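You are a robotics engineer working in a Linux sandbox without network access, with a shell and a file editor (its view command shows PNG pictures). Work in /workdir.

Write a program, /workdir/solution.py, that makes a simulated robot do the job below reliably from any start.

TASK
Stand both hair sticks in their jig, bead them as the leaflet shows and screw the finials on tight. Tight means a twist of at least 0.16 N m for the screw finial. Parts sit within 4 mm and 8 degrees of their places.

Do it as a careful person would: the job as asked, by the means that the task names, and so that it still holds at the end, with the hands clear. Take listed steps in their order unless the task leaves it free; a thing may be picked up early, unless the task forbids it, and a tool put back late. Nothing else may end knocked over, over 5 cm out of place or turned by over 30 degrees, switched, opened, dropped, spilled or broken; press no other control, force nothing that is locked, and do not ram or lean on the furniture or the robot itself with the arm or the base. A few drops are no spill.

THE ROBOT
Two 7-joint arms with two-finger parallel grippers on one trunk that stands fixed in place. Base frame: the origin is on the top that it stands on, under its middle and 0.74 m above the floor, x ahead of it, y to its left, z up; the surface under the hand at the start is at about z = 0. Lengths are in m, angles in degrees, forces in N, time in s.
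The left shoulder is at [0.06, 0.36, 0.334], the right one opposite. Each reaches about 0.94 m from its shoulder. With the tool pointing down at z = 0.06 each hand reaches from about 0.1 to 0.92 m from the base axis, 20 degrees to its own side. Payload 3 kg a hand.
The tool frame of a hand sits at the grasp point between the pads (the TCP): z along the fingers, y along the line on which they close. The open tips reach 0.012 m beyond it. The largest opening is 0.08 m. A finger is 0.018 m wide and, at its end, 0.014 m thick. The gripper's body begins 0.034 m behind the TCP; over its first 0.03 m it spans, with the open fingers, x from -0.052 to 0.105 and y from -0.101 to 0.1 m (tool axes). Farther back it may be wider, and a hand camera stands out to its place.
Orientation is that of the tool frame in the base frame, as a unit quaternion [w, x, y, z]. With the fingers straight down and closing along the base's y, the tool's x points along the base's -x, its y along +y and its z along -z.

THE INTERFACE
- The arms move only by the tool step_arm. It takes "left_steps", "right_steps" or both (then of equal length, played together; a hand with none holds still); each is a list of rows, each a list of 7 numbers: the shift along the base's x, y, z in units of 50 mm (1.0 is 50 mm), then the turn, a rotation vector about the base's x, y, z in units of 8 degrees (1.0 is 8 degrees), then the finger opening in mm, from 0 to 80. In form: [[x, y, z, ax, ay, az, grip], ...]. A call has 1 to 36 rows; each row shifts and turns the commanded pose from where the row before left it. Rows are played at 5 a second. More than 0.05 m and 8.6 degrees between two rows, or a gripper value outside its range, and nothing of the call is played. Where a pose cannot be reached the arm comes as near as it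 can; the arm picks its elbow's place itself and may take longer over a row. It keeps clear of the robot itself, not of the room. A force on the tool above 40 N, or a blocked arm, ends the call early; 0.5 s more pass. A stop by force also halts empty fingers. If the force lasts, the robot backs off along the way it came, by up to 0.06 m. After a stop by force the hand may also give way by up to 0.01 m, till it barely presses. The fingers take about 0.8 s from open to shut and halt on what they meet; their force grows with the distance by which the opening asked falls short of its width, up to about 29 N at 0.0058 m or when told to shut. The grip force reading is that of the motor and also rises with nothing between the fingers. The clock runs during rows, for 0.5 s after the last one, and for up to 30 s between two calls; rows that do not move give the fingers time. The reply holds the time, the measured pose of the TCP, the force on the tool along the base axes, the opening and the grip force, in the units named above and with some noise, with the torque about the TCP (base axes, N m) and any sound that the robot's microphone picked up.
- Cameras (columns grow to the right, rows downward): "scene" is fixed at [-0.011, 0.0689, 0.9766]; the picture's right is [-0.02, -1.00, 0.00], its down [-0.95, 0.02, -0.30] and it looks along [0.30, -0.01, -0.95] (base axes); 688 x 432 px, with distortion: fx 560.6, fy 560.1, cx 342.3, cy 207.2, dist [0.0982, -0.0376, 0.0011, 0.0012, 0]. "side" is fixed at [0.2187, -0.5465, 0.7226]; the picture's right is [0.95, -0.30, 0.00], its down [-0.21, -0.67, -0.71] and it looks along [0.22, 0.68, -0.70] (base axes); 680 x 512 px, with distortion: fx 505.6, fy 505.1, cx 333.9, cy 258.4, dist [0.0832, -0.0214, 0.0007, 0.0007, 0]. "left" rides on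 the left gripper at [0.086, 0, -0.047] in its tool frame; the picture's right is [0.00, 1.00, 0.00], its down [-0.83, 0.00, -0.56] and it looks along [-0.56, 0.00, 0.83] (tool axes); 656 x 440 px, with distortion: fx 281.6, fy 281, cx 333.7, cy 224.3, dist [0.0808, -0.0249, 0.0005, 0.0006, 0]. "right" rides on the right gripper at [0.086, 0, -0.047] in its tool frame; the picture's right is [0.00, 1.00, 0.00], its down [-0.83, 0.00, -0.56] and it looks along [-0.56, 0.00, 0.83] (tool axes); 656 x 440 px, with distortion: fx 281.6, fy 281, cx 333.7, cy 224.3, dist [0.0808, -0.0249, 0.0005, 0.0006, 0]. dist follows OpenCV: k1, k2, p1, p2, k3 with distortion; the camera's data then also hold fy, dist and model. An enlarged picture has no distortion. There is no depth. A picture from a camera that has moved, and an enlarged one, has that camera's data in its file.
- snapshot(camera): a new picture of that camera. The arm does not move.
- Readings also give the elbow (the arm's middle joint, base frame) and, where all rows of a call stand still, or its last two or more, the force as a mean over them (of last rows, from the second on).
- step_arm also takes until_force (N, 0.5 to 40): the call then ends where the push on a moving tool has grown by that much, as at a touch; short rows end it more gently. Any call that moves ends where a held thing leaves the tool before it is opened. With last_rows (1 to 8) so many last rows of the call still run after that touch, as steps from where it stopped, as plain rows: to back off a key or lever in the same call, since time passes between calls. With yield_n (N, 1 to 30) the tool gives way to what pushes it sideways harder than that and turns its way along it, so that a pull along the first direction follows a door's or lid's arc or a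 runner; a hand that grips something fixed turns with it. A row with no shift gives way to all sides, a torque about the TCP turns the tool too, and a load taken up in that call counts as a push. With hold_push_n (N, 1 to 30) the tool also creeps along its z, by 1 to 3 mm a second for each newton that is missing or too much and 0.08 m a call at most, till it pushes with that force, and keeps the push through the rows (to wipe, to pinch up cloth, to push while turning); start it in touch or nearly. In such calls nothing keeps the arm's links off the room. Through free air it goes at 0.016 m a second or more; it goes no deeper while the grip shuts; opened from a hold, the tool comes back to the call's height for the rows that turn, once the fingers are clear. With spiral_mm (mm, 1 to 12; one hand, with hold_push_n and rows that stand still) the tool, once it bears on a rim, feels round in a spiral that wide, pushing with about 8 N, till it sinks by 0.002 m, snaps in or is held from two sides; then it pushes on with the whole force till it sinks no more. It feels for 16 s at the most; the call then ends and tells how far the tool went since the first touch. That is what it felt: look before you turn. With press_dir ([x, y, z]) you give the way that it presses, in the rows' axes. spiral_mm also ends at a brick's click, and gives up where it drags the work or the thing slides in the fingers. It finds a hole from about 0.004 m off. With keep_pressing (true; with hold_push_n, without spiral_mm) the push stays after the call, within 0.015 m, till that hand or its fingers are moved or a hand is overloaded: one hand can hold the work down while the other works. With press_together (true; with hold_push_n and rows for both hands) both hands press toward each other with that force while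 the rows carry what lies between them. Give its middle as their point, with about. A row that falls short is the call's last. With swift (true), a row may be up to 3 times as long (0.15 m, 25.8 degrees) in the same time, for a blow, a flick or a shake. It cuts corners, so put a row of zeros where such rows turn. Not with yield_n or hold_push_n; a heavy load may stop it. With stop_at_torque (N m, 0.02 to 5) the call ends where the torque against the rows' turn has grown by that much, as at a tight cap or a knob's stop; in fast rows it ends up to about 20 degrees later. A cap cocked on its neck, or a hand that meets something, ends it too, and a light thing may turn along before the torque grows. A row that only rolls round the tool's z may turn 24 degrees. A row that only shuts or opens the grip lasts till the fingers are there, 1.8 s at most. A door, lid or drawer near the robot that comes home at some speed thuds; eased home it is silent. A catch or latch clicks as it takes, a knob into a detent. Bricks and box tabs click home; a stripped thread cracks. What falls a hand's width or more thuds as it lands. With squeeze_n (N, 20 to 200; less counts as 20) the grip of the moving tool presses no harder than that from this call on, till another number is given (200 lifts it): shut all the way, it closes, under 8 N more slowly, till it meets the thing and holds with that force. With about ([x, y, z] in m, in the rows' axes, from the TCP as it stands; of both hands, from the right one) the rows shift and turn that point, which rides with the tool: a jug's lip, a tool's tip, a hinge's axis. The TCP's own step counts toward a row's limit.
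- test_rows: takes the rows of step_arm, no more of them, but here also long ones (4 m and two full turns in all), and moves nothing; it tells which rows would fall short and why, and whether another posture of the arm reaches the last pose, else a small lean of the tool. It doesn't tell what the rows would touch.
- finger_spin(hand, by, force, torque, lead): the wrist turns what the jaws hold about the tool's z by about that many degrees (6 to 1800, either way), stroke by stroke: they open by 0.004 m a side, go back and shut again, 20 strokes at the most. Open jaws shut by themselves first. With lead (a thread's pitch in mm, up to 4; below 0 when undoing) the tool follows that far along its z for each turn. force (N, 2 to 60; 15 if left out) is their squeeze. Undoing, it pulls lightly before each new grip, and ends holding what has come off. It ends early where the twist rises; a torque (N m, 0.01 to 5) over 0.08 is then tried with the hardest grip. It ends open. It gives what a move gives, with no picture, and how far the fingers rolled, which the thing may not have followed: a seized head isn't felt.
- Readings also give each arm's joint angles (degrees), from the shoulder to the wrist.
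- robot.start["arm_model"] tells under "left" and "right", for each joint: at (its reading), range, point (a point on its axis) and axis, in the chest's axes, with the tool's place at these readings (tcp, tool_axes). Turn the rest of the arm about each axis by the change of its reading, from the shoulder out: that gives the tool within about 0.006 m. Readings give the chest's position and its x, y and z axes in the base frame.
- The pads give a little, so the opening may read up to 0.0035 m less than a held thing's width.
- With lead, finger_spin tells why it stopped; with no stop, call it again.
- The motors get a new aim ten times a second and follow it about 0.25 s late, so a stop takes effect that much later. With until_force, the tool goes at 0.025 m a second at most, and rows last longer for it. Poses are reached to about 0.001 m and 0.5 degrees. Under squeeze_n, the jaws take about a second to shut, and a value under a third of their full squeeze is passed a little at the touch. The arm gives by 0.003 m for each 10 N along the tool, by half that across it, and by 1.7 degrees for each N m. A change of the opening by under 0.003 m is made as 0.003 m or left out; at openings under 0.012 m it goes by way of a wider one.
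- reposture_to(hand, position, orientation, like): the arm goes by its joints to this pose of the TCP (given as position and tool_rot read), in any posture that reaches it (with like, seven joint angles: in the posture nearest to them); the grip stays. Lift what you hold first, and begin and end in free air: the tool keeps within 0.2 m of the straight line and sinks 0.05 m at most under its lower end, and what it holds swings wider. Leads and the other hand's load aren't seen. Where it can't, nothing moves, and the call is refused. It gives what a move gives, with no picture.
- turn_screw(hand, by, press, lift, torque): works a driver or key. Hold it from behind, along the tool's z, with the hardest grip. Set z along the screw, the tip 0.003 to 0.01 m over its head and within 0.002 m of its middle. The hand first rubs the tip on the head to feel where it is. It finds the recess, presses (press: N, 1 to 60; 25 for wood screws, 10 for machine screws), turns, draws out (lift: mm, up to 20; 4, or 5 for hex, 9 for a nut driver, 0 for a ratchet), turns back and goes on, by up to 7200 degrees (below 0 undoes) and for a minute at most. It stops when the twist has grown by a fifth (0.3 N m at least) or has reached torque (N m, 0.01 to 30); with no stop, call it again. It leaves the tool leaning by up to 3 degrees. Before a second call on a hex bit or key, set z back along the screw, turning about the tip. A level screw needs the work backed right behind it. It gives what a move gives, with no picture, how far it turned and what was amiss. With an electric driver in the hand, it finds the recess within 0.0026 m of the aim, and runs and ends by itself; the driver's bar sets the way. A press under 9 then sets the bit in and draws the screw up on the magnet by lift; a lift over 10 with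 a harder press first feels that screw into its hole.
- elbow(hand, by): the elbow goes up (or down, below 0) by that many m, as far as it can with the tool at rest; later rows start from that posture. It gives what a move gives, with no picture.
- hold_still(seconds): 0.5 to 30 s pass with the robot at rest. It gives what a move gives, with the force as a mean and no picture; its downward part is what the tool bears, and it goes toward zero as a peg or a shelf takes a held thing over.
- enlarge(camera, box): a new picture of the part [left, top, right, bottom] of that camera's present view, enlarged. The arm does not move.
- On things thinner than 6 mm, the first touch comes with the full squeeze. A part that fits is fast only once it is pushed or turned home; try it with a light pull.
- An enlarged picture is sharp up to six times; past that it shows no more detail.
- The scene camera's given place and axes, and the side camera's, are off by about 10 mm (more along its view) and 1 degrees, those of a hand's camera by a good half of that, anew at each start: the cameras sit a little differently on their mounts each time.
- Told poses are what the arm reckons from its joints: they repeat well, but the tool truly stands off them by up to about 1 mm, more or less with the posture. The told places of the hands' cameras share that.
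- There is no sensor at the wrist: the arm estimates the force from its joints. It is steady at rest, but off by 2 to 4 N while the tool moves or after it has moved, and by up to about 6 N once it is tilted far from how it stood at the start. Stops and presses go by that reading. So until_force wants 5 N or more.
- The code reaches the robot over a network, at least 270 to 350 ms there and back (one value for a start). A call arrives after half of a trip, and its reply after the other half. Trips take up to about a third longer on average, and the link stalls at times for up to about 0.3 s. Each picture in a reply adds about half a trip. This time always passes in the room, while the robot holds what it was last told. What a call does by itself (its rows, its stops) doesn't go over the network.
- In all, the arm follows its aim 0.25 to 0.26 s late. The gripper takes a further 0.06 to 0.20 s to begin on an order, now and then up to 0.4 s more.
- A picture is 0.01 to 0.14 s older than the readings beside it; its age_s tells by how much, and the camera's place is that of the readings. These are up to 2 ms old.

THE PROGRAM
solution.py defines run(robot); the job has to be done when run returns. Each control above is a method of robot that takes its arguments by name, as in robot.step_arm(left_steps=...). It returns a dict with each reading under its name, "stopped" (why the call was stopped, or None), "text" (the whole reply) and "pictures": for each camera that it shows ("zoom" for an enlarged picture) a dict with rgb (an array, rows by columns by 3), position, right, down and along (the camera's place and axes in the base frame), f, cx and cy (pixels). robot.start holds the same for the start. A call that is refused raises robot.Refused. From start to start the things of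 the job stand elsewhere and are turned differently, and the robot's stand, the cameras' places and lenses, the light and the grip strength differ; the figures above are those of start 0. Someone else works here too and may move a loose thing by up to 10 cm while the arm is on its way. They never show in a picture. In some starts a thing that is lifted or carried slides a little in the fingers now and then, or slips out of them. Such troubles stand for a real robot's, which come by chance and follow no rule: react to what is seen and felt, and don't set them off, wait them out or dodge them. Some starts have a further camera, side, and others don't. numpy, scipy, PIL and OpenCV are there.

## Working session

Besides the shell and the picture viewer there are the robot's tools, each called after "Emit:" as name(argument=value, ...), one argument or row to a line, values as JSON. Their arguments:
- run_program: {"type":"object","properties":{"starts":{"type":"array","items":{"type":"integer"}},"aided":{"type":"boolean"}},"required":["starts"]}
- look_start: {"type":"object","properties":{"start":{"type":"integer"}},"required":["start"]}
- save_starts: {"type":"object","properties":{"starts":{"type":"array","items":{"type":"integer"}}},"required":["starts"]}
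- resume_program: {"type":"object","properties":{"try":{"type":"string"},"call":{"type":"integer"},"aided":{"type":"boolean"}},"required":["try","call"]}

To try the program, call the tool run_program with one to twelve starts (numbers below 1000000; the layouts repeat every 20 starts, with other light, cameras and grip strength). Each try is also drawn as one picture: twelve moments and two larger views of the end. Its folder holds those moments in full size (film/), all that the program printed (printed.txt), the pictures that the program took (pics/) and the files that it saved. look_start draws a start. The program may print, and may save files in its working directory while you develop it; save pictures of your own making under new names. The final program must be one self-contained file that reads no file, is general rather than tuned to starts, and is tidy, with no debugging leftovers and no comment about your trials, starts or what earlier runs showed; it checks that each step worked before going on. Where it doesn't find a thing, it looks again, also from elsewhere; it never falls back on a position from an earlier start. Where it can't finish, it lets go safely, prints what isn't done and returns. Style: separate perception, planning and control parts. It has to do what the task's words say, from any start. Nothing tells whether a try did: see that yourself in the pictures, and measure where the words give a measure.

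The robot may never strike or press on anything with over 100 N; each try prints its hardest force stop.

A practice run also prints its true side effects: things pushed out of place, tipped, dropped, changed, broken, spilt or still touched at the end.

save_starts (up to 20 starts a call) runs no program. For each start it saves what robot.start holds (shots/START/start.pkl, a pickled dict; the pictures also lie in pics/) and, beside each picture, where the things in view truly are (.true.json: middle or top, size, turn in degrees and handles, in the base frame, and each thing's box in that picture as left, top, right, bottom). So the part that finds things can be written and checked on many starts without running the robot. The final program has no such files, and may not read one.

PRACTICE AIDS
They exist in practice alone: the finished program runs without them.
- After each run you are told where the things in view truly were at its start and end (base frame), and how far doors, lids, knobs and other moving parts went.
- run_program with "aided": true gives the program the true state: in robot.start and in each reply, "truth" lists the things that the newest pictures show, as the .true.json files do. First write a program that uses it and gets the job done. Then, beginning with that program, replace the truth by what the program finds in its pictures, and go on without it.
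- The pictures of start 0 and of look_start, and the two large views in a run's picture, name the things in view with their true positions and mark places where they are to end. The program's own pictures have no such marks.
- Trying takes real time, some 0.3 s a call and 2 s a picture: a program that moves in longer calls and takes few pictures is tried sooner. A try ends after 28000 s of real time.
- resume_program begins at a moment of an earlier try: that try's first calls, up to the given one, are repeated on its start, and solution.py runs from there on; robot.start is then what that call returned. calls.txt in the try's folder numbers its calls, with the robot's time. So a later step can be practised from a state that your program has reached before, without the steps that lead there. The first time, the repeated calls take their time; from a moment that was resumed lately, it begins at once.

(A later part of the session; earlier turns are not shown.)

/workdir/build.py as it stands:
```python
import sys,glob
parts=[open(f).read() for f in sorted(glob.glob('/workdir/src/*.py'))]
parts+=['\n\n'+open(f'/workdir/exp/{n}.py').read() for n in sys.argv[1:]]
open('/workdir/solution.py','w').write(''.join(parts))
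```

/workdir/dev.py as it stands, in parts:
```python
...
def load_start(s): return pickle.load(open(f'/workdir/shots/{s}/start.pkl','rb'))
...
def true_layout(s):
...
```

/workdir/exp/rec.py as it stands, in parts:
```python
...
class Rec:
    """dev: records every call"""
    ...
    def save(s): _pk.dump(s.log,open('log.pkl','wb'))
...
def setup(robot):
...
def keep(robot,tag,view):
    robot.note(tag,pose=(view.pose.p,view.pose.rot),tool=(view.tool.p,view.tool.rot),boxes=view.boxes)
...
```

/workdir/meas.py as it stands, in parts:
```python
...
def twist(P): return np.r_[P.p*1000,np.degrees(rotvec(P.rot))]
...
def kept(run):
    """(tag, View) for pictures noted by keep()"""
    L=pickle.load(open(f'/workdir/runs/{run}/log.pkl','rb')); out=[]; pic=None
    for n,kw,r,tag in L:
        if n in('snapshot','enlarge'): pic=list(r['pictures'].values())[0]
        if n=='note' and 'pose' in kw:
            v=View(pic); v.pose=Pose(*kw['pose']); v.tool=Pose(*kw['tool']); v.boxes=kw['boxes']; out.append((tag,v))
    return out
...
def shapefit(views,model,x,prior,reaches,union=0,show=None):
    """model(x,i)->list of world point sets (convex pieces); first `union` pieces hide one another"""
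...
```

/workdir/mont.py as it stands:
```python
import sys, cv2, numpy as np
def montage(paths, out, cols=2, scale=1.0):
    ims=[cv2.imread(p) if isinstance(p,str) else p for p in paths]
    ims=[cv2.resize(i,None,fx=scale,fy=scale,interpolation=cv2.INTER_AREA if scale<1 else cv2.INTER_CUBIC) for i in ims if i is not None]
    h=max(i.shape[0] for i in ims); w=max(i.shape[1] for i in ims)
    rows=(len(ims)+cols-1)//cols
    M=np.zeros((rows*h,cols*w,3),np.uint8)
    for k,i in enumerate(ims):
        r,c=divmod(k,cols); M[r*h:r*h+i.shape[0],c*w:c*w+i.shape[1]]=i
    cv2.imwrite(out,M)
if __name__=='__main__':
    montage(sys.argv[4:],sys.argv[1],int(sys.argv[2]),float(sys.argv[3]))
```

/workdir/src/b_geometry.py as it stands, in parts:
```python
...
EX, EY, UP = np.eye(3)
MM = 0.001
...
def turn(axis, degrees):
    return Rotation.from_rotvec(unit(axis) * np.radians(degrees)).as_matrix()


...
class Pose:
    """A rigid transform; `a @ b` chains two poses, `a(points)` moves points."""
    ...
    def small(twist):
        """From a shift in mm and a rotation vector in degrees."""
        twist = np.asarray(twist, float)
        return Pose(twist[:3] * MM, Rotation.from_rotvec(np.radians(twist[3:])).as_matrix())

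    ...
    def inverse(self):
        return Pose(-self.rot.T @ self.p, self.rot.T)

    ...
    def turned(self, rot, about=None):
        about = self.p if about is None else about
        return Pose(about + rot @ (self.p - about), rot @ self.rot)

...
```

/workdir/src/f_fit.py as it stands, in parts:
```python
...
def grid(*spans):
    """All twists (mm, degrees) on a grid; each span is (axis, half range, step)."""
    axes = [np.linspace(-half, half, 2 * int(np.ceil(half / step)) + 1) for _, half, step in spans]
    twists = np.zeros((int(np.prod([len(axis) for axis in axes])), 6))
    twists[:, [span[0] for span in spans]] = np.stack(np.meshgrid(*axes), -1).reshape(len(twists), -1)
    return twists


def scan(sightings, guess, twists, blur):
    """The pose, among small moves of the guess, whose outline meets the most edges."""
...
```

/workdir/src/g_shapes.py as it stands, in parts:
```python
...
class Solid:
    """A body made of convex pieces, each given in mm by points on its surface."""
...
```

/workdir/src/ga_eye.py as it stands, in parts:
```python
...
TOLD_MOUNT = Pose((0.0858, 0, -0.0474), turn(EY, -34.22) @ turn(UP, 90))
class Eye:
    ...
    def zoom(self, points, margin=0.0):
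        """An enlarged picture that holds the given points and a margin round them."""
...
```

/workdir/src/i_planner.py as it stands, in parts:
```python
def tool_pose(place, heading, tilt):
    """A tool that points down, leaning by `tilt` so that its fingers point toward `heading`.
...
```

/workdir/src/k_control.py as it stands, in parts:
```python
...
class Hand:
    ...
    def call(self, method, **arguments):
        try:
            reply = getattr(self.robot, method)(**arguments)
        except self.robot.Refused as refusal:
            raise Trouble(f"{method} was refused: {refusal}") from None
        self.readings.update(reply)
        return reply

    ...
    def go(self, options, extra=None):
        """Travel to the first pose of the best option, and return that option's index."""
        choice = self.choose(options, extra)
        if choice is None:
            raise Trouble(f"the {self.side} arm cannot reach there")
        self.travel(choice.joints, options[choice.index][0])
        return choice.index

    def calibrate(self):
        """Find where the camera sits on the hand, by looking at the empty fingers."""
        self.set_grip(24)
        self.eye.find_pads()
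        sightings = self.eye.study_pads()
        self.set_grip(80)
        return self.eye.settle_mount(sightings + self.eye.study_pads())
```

View /workdir/tmp/m.png

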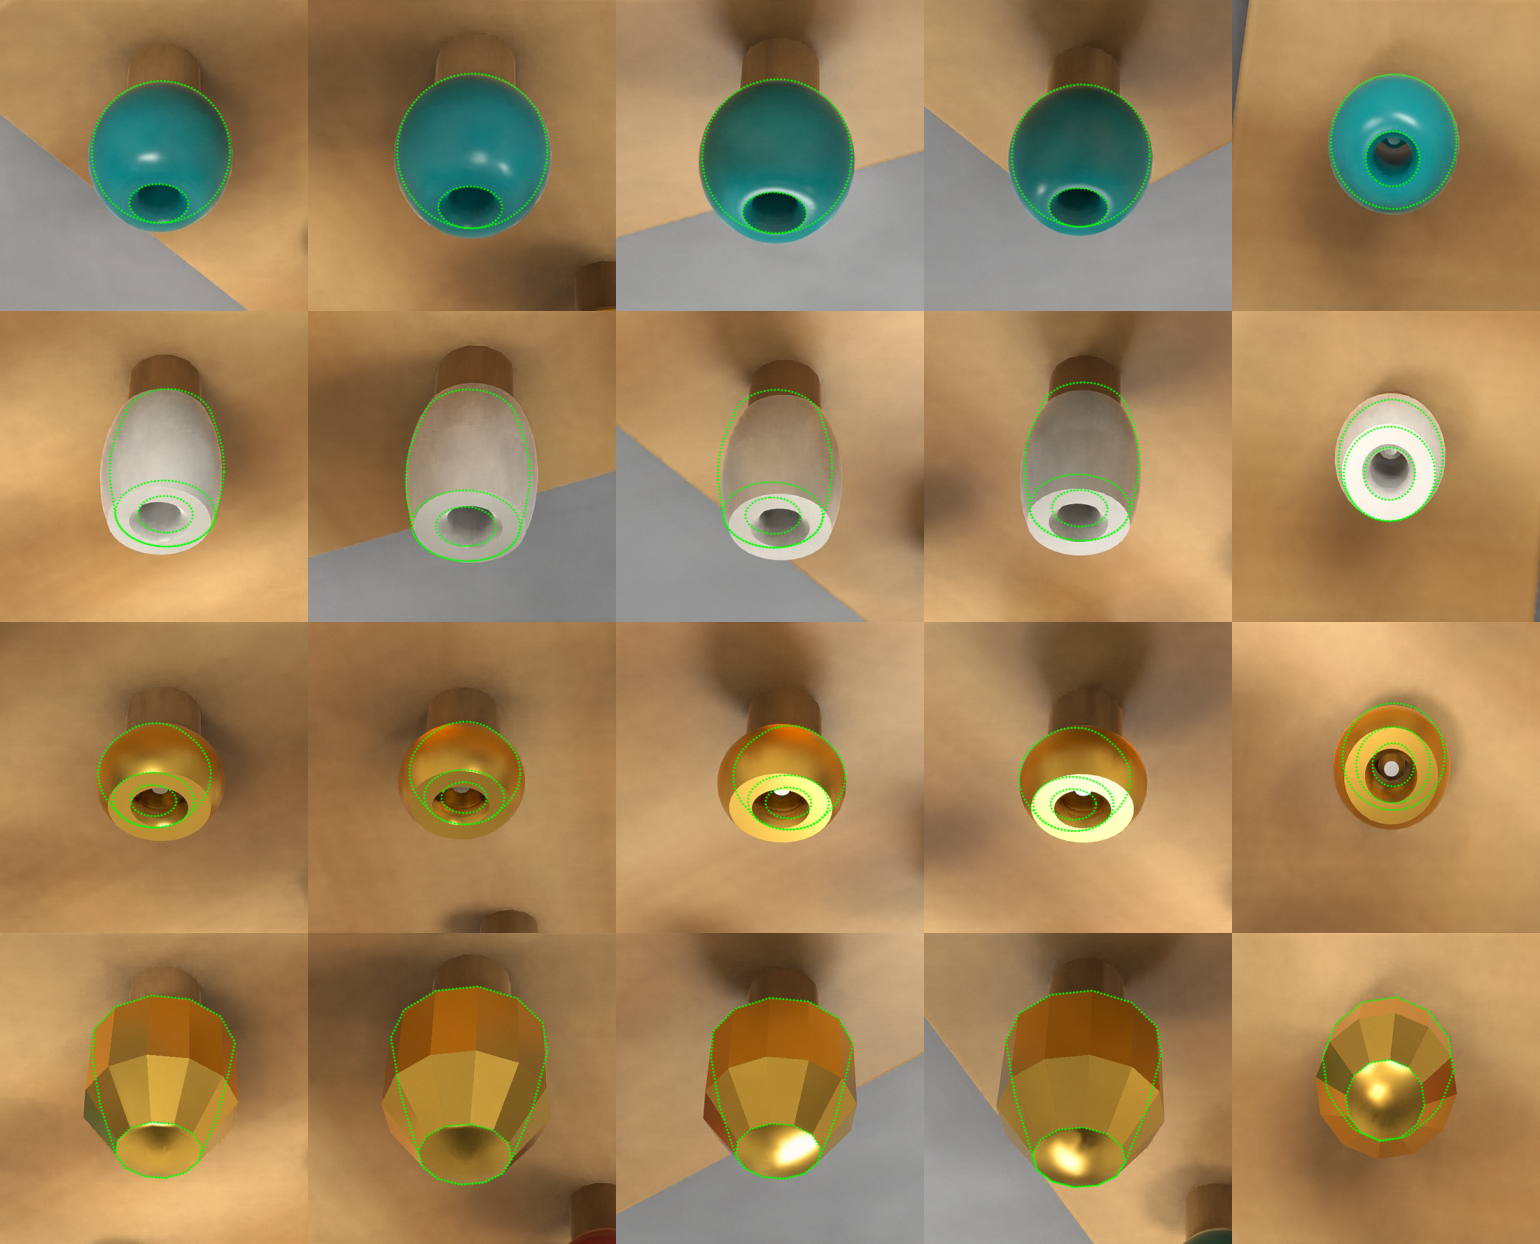

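```bash
cd /workdir; python3 - <<'E'
from meas import *
K=kept('006_start0'); show=[]
u=np.linspace(-1,1,21)
def bead(x):
    h,rm,re,rh,q=x
    r=re+(rm-re)*((1-u**2)+q*u**2*(1-u**2))
    return [turned(list(zip((u+1)*h/2,r)),48),turned([(h,re)],48),turned([(h,rh)],48)]
def ball(x):
    h,R,rh,c=x
    a=np.arcsin(h/2/c)*u
    return [turned(list(zip(h/2+c*np.sin(a),R*np.cos(a))),48),turned([(h,rh)],48)]
def finial(x):
    r0,z1,r1,z2,r2,z3,r3,yaw=x
    R=turn(UP,yaw)
    return [np.array(turned([(0,r0),(z1,r1),(z2,r2),(z3,r3)],12))@R.T, np.array(turned([(z3,r3)],12))@R.T]
for name,c,f,x0,pr in [('round bead',(.2355,-.222,.0202),ball,[15.4,9,3.4,9],[1,1,1,.5]),('barrel bead',(.2388,-.1108,.0202),bead,[16,7.4,6,3.3,0],[1,1,1,1,.3]),
   ('spacer bead',(.3025,-.1372,.0202),bead,[8,8,6.2,3.3,0],[1,1,1,1,.3]),('screw finial',(.21488,-.1762,.0202),finial,[7,3.75,9.5,13,9.5,20,5,-66],[2,2,2,2,2,2,2,10])]:
    V=[v for t,v in K if t==name]
    S=Solid(*f(x0)[:1]); 
    P=[scan([(v,S)],Pose(c),grid((0,2,.3),(1,2,.3)),.25).p for v in V]; c=np.median(P,0)
    n=len(x0)
    def model(x,i): return [(np.array(p)+x[n:n+3]+x[n+3+3*i:n+6+3*i])*MM+c for p in f(x[:n])]
    x=shapefit(V,model,np.r_[x0,np.zeros(18)],pr+[2,2,2]+[.15]*15,[14,10,7,5,3,3],show=show)
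    print(name,x[:n].round(2),(c*1000+x[n:n+3]).round(2),x[n+3:].round(2))
montage([i[:,108:548] for i in show],'tmp/m.png',5,0.6)
E
```

```text
n 903 med 0.34 in 0.94
round bead [15.    8.96  3.46  9.08] [ 235.3  -221.83   21.1 ] [-0.11 -0.18 -0.24 -0.13 -0.    0.18  0.03 -0.15 -0.04 -0.01 -0.04 -0.06  0.22  0.37  0.16]
n 1278 med 0.13 in 0.96
barrel bead [16.14  7.52  6.01  3.46  0.06] [ 238.39 -110.89   21.09] [-0.07  0.01  0.25 -0.22 -0.18  0.1  -0.08 -0.3  -0.14  0.14 -0.12 -0.23  0.23  0.6   0.03]
n 1165 med 0.13 in 0.97
spacer bead [8.09 7.97 6.2  3.46 0.07] [ 302.56 -136.99   21.09] [-0.19  0.07 -0.12 -0.29 -0.07  0.18  0.01 -0.3   0.01  0.23 -0.17 -0.14  0.24  0.46  0.07]
n 1103 med 0.1 in 0.95
screw finial [  6.31   3.46   9.53  13.5    9.53  19.55   5.01 -65.79] [ 214.88 -176.22   20.55] [-0.03  0.06 -0.03 -0.29 -0.26  0.13 -0.15 -0.23  0.02  0.25 -0.03 -0.08  0.23  0.46 -0.04]
```

View /workdir/tmp/m.png

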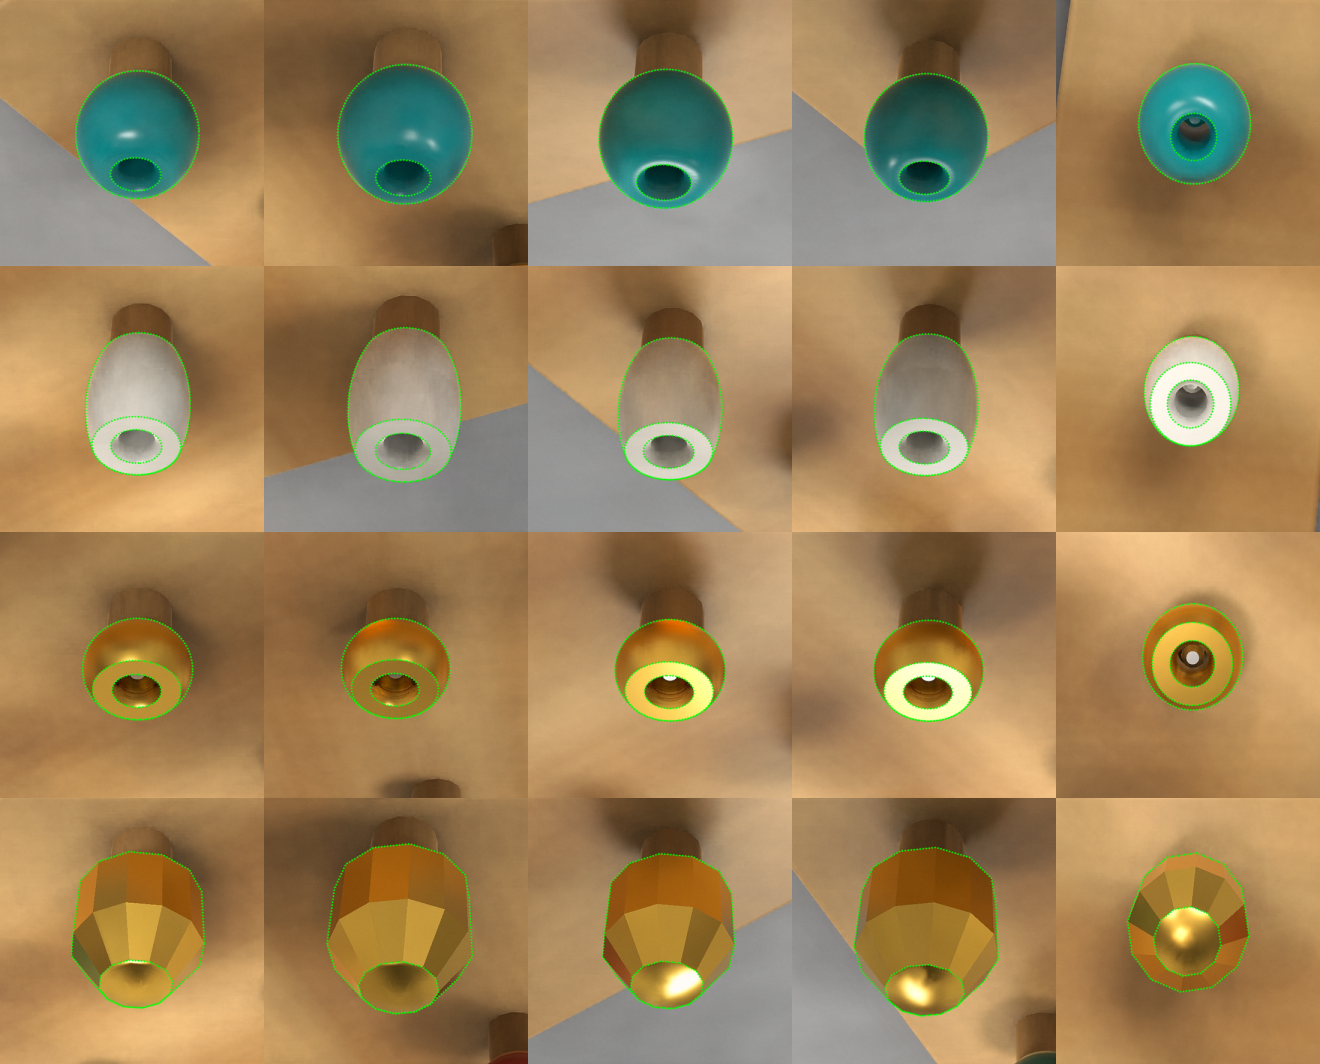

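```bash
cd /workdir; python3 - <<'E'
from meas import *
K=kept('006_start0'); show=[]
def rrect(w,t,z,b):
    return [(sx*(w/2-b+b*np.cos(a)),sy*(t/2-b+b*np.sin(a)),z) for sx in(-1,1) for sy in(-1,1) for a in np.linspace(0,np.pi/2,4)]
def stick(x):
    w,t,b,ch,r0,zc,r1,rr,L,rt,tl=x
    return [rrect(w,t,-60,b)+rrect(w,t,-ch,b),turned([(-ch,r0),(-zc,r1),(0,r1)],48),turned([(0,rr),(L-tl,rr),(L,rt)],32),turned([(0,r1)],48)]
x0=[8.4,5.4,.5,6.5,5,2.5,6.5,2,67,.8,1.2]; n=len(x0)
# stick frame: z along rod, x width
R=np.stack([turn(UP,-75)@EY,UP,turn(UP,-75)@EX],1); 
c=np.array([.238,.312,.025])+R[:,2]*(92-67)*MM
base=Pose(c,R); V=[v for t,v in K if t in('collar','end')]
S=Solid(*stick(x0)[:3])
for v in V: print((base.inverse()@scan([(v,S)],base,grid((0,3,.3),(2,6,.3)),.25)).p.round(4)*1000,end=' ')
d=[(base.inverse()@scan([(v,S)],base,grid((0,3,.3),(2,6,.3)),.25)).p*1000 for v in V]
dm=np.median(d[:5],0); x0[8]+=np.median(d[5:],0)[2]-dm[2]; base=base@Pose(dm*MM); print(x0[8])
def model(x,i): 
    o=base@Pose.small(x[n:n+6]); return [o((np.array(p)+x[n+6+3*i:n+9+3*i])*MM) for p in stick(x[:n])]
x=shapefit(V,model,np.r_[x0,np.zeros(36)],[1,1,.3,1,1,1,1,1,3,1,1]+[2,2,2,1,1,.1]+[.25]*30,[20,14,10,7,5,3,3],union=3,show=show)
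print(x[:n].round(2),x[n:n+6].round(2),x[n+6:].round(2))
montage(show,'tmp/m.png',3,0.65)
E
```

```text
[ 0.6  0.  -1.5] [ 0.3  0.  -1.2] [ 2.7  0.  -0.9] [ 0.3  0.  -0.6] [-0.3  0.  -2.4] [0.9 0.  0.6] [-0.6  0.   0.9] [0.9 0.  1.2] [-0.3  0.   1.8] [-0.3  0.   0.9] 69.1
n 2232 med 0.32 in 0.82
[ 6.54  4.14 -0.42  6.12  4.45  3.03  6.    1.83 69.    1.22  0.7 ] [ 0.17  0.56  0.02  0.04 -0.36  0.14] [-0.36  0.21 -0.1  -0.01 -0.15  0.01  0.46 -0.44 -0.03 -0.24  0.12 -0.22 -0.28  0.58  0.34 -0.05  0.02 -0.37 -0.06 -0.19  0.17  0.75 -0.01  0.02 -0.09 -0.27
  0.08 -0.12  0.14  0.11]
```

View /workdir/tmp/m.png

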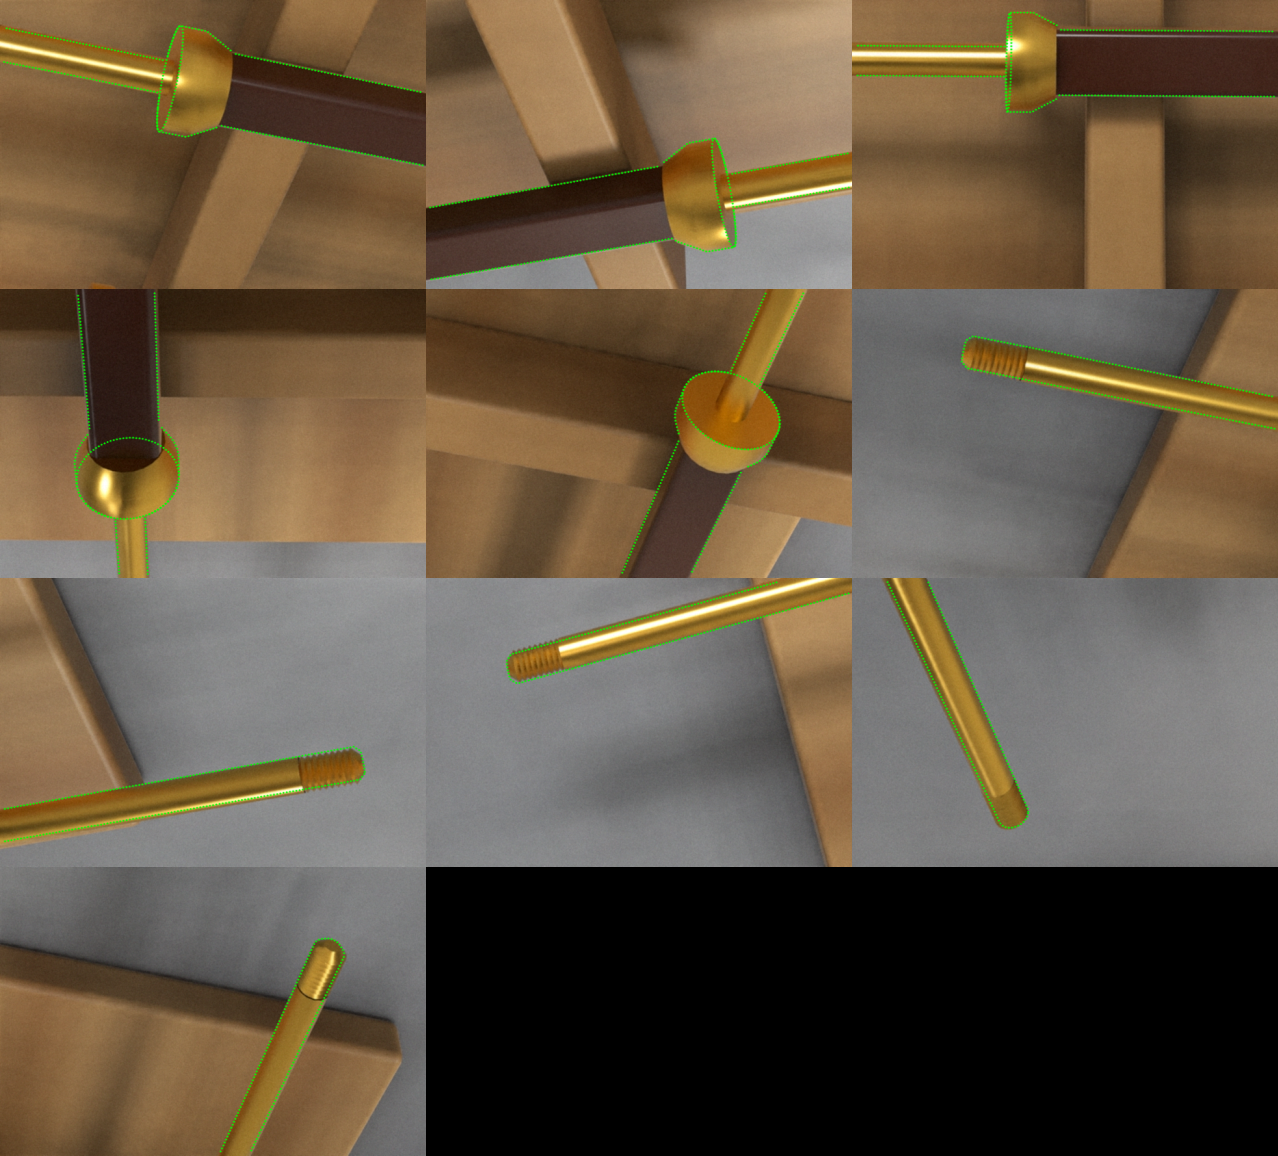

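```bash
cd /workdir; cat > exp/e4.py <<'E'
def run(robot):
    robot=Rec(robot)
    try:
        H,F,pl=setup(robot)
        r=H['right']
        f=r.calibrate(); print(f.support,(TOLD_MOUNT.inverse()@r.eye.mount).twist.round(2))
        rest=F['rest']; ry=rest.yaw
        for name,x in (('tip',-.062),('mid',-.02)):
            c=rest((x,-.025,.025))
            for a,tilt,dz in [(90,0,.035),(-90,0,.035),(90,-45,.05),(-90,-30,.04),(0,-35,.035),(180,0,.035),(130,10,.03)]:
                try: r.go([[tool_pose(c+UP*dz,ry+a+d,tilt)] for d in (0,15,-15)])
                except Trouble as e: print(a,e); continue
                r.call('hold_still',seconds=0.5)
                keep(robot,name,r.eye.zoom(c,12*MM))
    finally: robot.save()
E
python3 build.py rec e4; python3 - <<'E'
from dev import *
for s in range(20):
    L=true_layout(s); print(s,L['rest'].p[:2].round(3),round(L['rest'].yaw),L['board'].p[:2].round(3),round(L['board'].yaw), 'side' in load_start(s)['pictures'])
E
```

```text
0 [0.258 0.334] -75 [ 0.281 -0.147] -66 True
1 [0.269 0.292] -89 [ 0.142 -0.184] -113 True
2 [0.35 0.24] -67 [ 0.365 -0.229] -95 True
3 [0.35  0.258] -88 [ 0.273 -0.169] -104 True
4 [0.258 0.293] -109 [ 0.209 -0.162] -51 True
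5 [0.127 0.163] -87 [ 0.272 -0.172] -80 True
6 [0.206 0.761] -75 [0.29 0.24] -75 True
7 [0.277 0.226] -59 [ 0.34  -0.222] -58 True
8 [0.219 0.165] -69 [ 0.318 -0.274] -108 True
9 [0.298 0.225] -69 [ 0.273 -0.211] -82 True
10 [0.268 0.288] -73 [ 0.241 -0.162] -105 True
11 [0.267 0.255] -92 [ 0.337 -0.247] -67 True
12 [0.151 0.701] -69 [0.28  0.279] -101 True
13 [0.246 0.306] -92 [ 0.192 -0.124] -69 True
14 [0.256 0.266] -72 [ 0.283 -0.221] -119 True
15 [0.354 0.104] -67 [ 0.34  -0.221] -103 True
16 [0.286 0.237] -72 [ 0.335 -0.188] -76 True
17 [0.224 0.244] -120 [ 0.311 -0.165] -93 True
18 [0.293 0.219] -119 [ 0.307 -0.22 ] -83 True
19 [0.348 0.245] -58 [ 0.241 -0.172] -108 True
```

Emit:
run_program(
  starts=[15],
)

```text
start 15: the program ran to its end; ended at 110 s after 64 calls; force stops 0; side effects: none; picture: runs/007_start15/film.png
truly, at the start (base frame, m): hair stick middle [0.337, 0.079, 0.025], turned 23.0 degrees; spacer bead middle [0.363, -0.226, 0.024], turned -103.0 degrees; round bead middle [0.258, -0.253, 0.028], turned -103.0 degrees; barrel bead middle [0.328, -0.167, 0.028], turned -103.0 degrees; round bead middle [0.41, -0.238, 0.028], turned -103.0 degrees; spacer bead middle [0.305, -0.264, 0.024], turned -103.0 degrees; hair stick middle [0.383, 0.099, 0.025], turned 23.0 degrees; round bead middle [0.282, -0.156, 0.028], turned -103.0 degrees; barrel bead middle [0.352, -0.275, 0.028], turned -103.0 degrees; barrel bead middle [0.317, -0.215, 0.028], turned -103.0 degrees; round bead middle [0.422, -0.189, 0.028], turned -103.0 degrees; screw finial middle [0.27, -0.204, 0.03], turned 77.0 degrees; screw finial middle [0.399, -0.286, 0.03], turned 77.0 degrees; leaflet middle [0.573, 0.007, 0.133], turned -92.0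 degrees; snap pearl middle [0.347, -0.5, 0.027], turned 90.0 degrees; bead board middle [0.34, -0.221, 0.013], turned -103.0 degrees
truly, at the end (base frame, m): hair stick middle [0.337, 0.079, 0.025], turned 23.0 degrees; spacer bead middle [0.363, -0.226, 0.024], turned -103.0 degrees; round bead middle [0.258, -0.253, 0.028], turned -103.0 degrees; barrel bead middle [0.328, -0.167, 0.028], turned -103.0 degrees; round bead middle [0.41, -0.238, 0.028], turned -103.0 degrees; spacer bead middle [0.305, -0.264, 0.024], turned -103.0 degrees; hair stick middle [0.383, 0.099, 0.025], turned 23.0 degrees; round bead middle [0.282, -0.156, 0.028], turned -103.0 degrees; barrel bead middle [0.352, -0.275, 0.028], turned -103.0 degrees; barrel bead middle [0.317, -0.215, 0.028], turned -103.0 degrees; round bead middle [0.422, -0.189, 0.028], turned -103.0 degrees; screw finial middle [0.27, -0.204, 0.03], turned 77.0 degrees; screw finial middle [0.399, -0.286, 0.03], turned 77.0 degrees; stick rest middle [0.353, 0.105, 0.011], turned -67.0 degrees; leaflet middle [0.573, 0.007, 0.133], turned -92.0 degrees; bead board middle [0.34, -0.221, 0.013], turned -103.0 degrees
0.9811320754716981 [ 2.97 -1.93  8.96 -0.23 -0.19 -0.11]
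130 the right arm cannot reach there
```

```bash
cd /workdir; python3 - <<'E'
from meas import *
K=kept('007_start15'); show=[]
def rrect(w,t,z,b):
    return [(sx*(w/2-b+b*np.cos(a)),sy*(t/2-b+b*np.sin(a)),z) for sx in(-1,1) for sy in(-1,1) for a in np.linspace(0,np.pi/2,4)]
def stick(x):
    w,t,b,z1,w0,t0=x; b=abs(b)
    return [rrect(w0,t0,0,.3)+rrect(w,t,z1,b)+rrect(w,t,109,b)]
x0=[8,5,.6,14,4,2.5]; n=len(x0)
R=np.stack([turn(UP,-67)@EY,UP,turn(UP,-67)@EX],1); 
base=Pose(np.array([.337,.079,.025])-R[:,2]*92*MM,R); V=[v for t,v in K]
S=Solid(*stick(x0))
d=np.array([(base.inverse()@scan([(v,S)],base,grid((0,3,.3),(2,4,.3)),.25)).p*1000 for v in V]); print(d.round(1).tolist())
base=base@Pose(np.median(d[:7],0)*MM)
def model(x,i): 
    o=base@Pose.small(x[n:n+6]); return [o((np.array(p)+x[n+6+3*i:n+9+3*i])*MM) for p in stick(x[:n])]
x=shapefit(V,model,np.r_[x0,np.zeros(6+3*len(V))],[1,1,.3,4,2,2]+[2,2,2,1,1,.1]+[.3]*3*len(V),[20,14,10,7,5,3,3],show=show)
print(x[:n].round(2),x[n:n+6].round(2))
montage(show[:9],'tmp/m.png',3,0.7)
E
```

```text
[[-1.2, 0.0, 0.3], [-1.2, 0.0, 0.0], [-0.3, 0.0, 0.6], [-1.5, 0.0, -0.3], [-1.2, 0.0, 1.4], [-0.9, 0.0, -1.1], [-0.6, 0.0, 0.3], [-0.9, 0.0, 0.0], [-0.3, 0.0, 0.9], [-1.5, 0.0, -0.6], [-0.6, 0.0, 1.1], [-0.9, 0.0, -0.6], [-0.3, 0.0, -1.1]]
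n 2373 med 0.33 in 0.85
[ 7.59  5.59  1.37 13.98  3.    4.49] [ 0.11  0.69  0.02  0.07  0.42 -0.  ]
```

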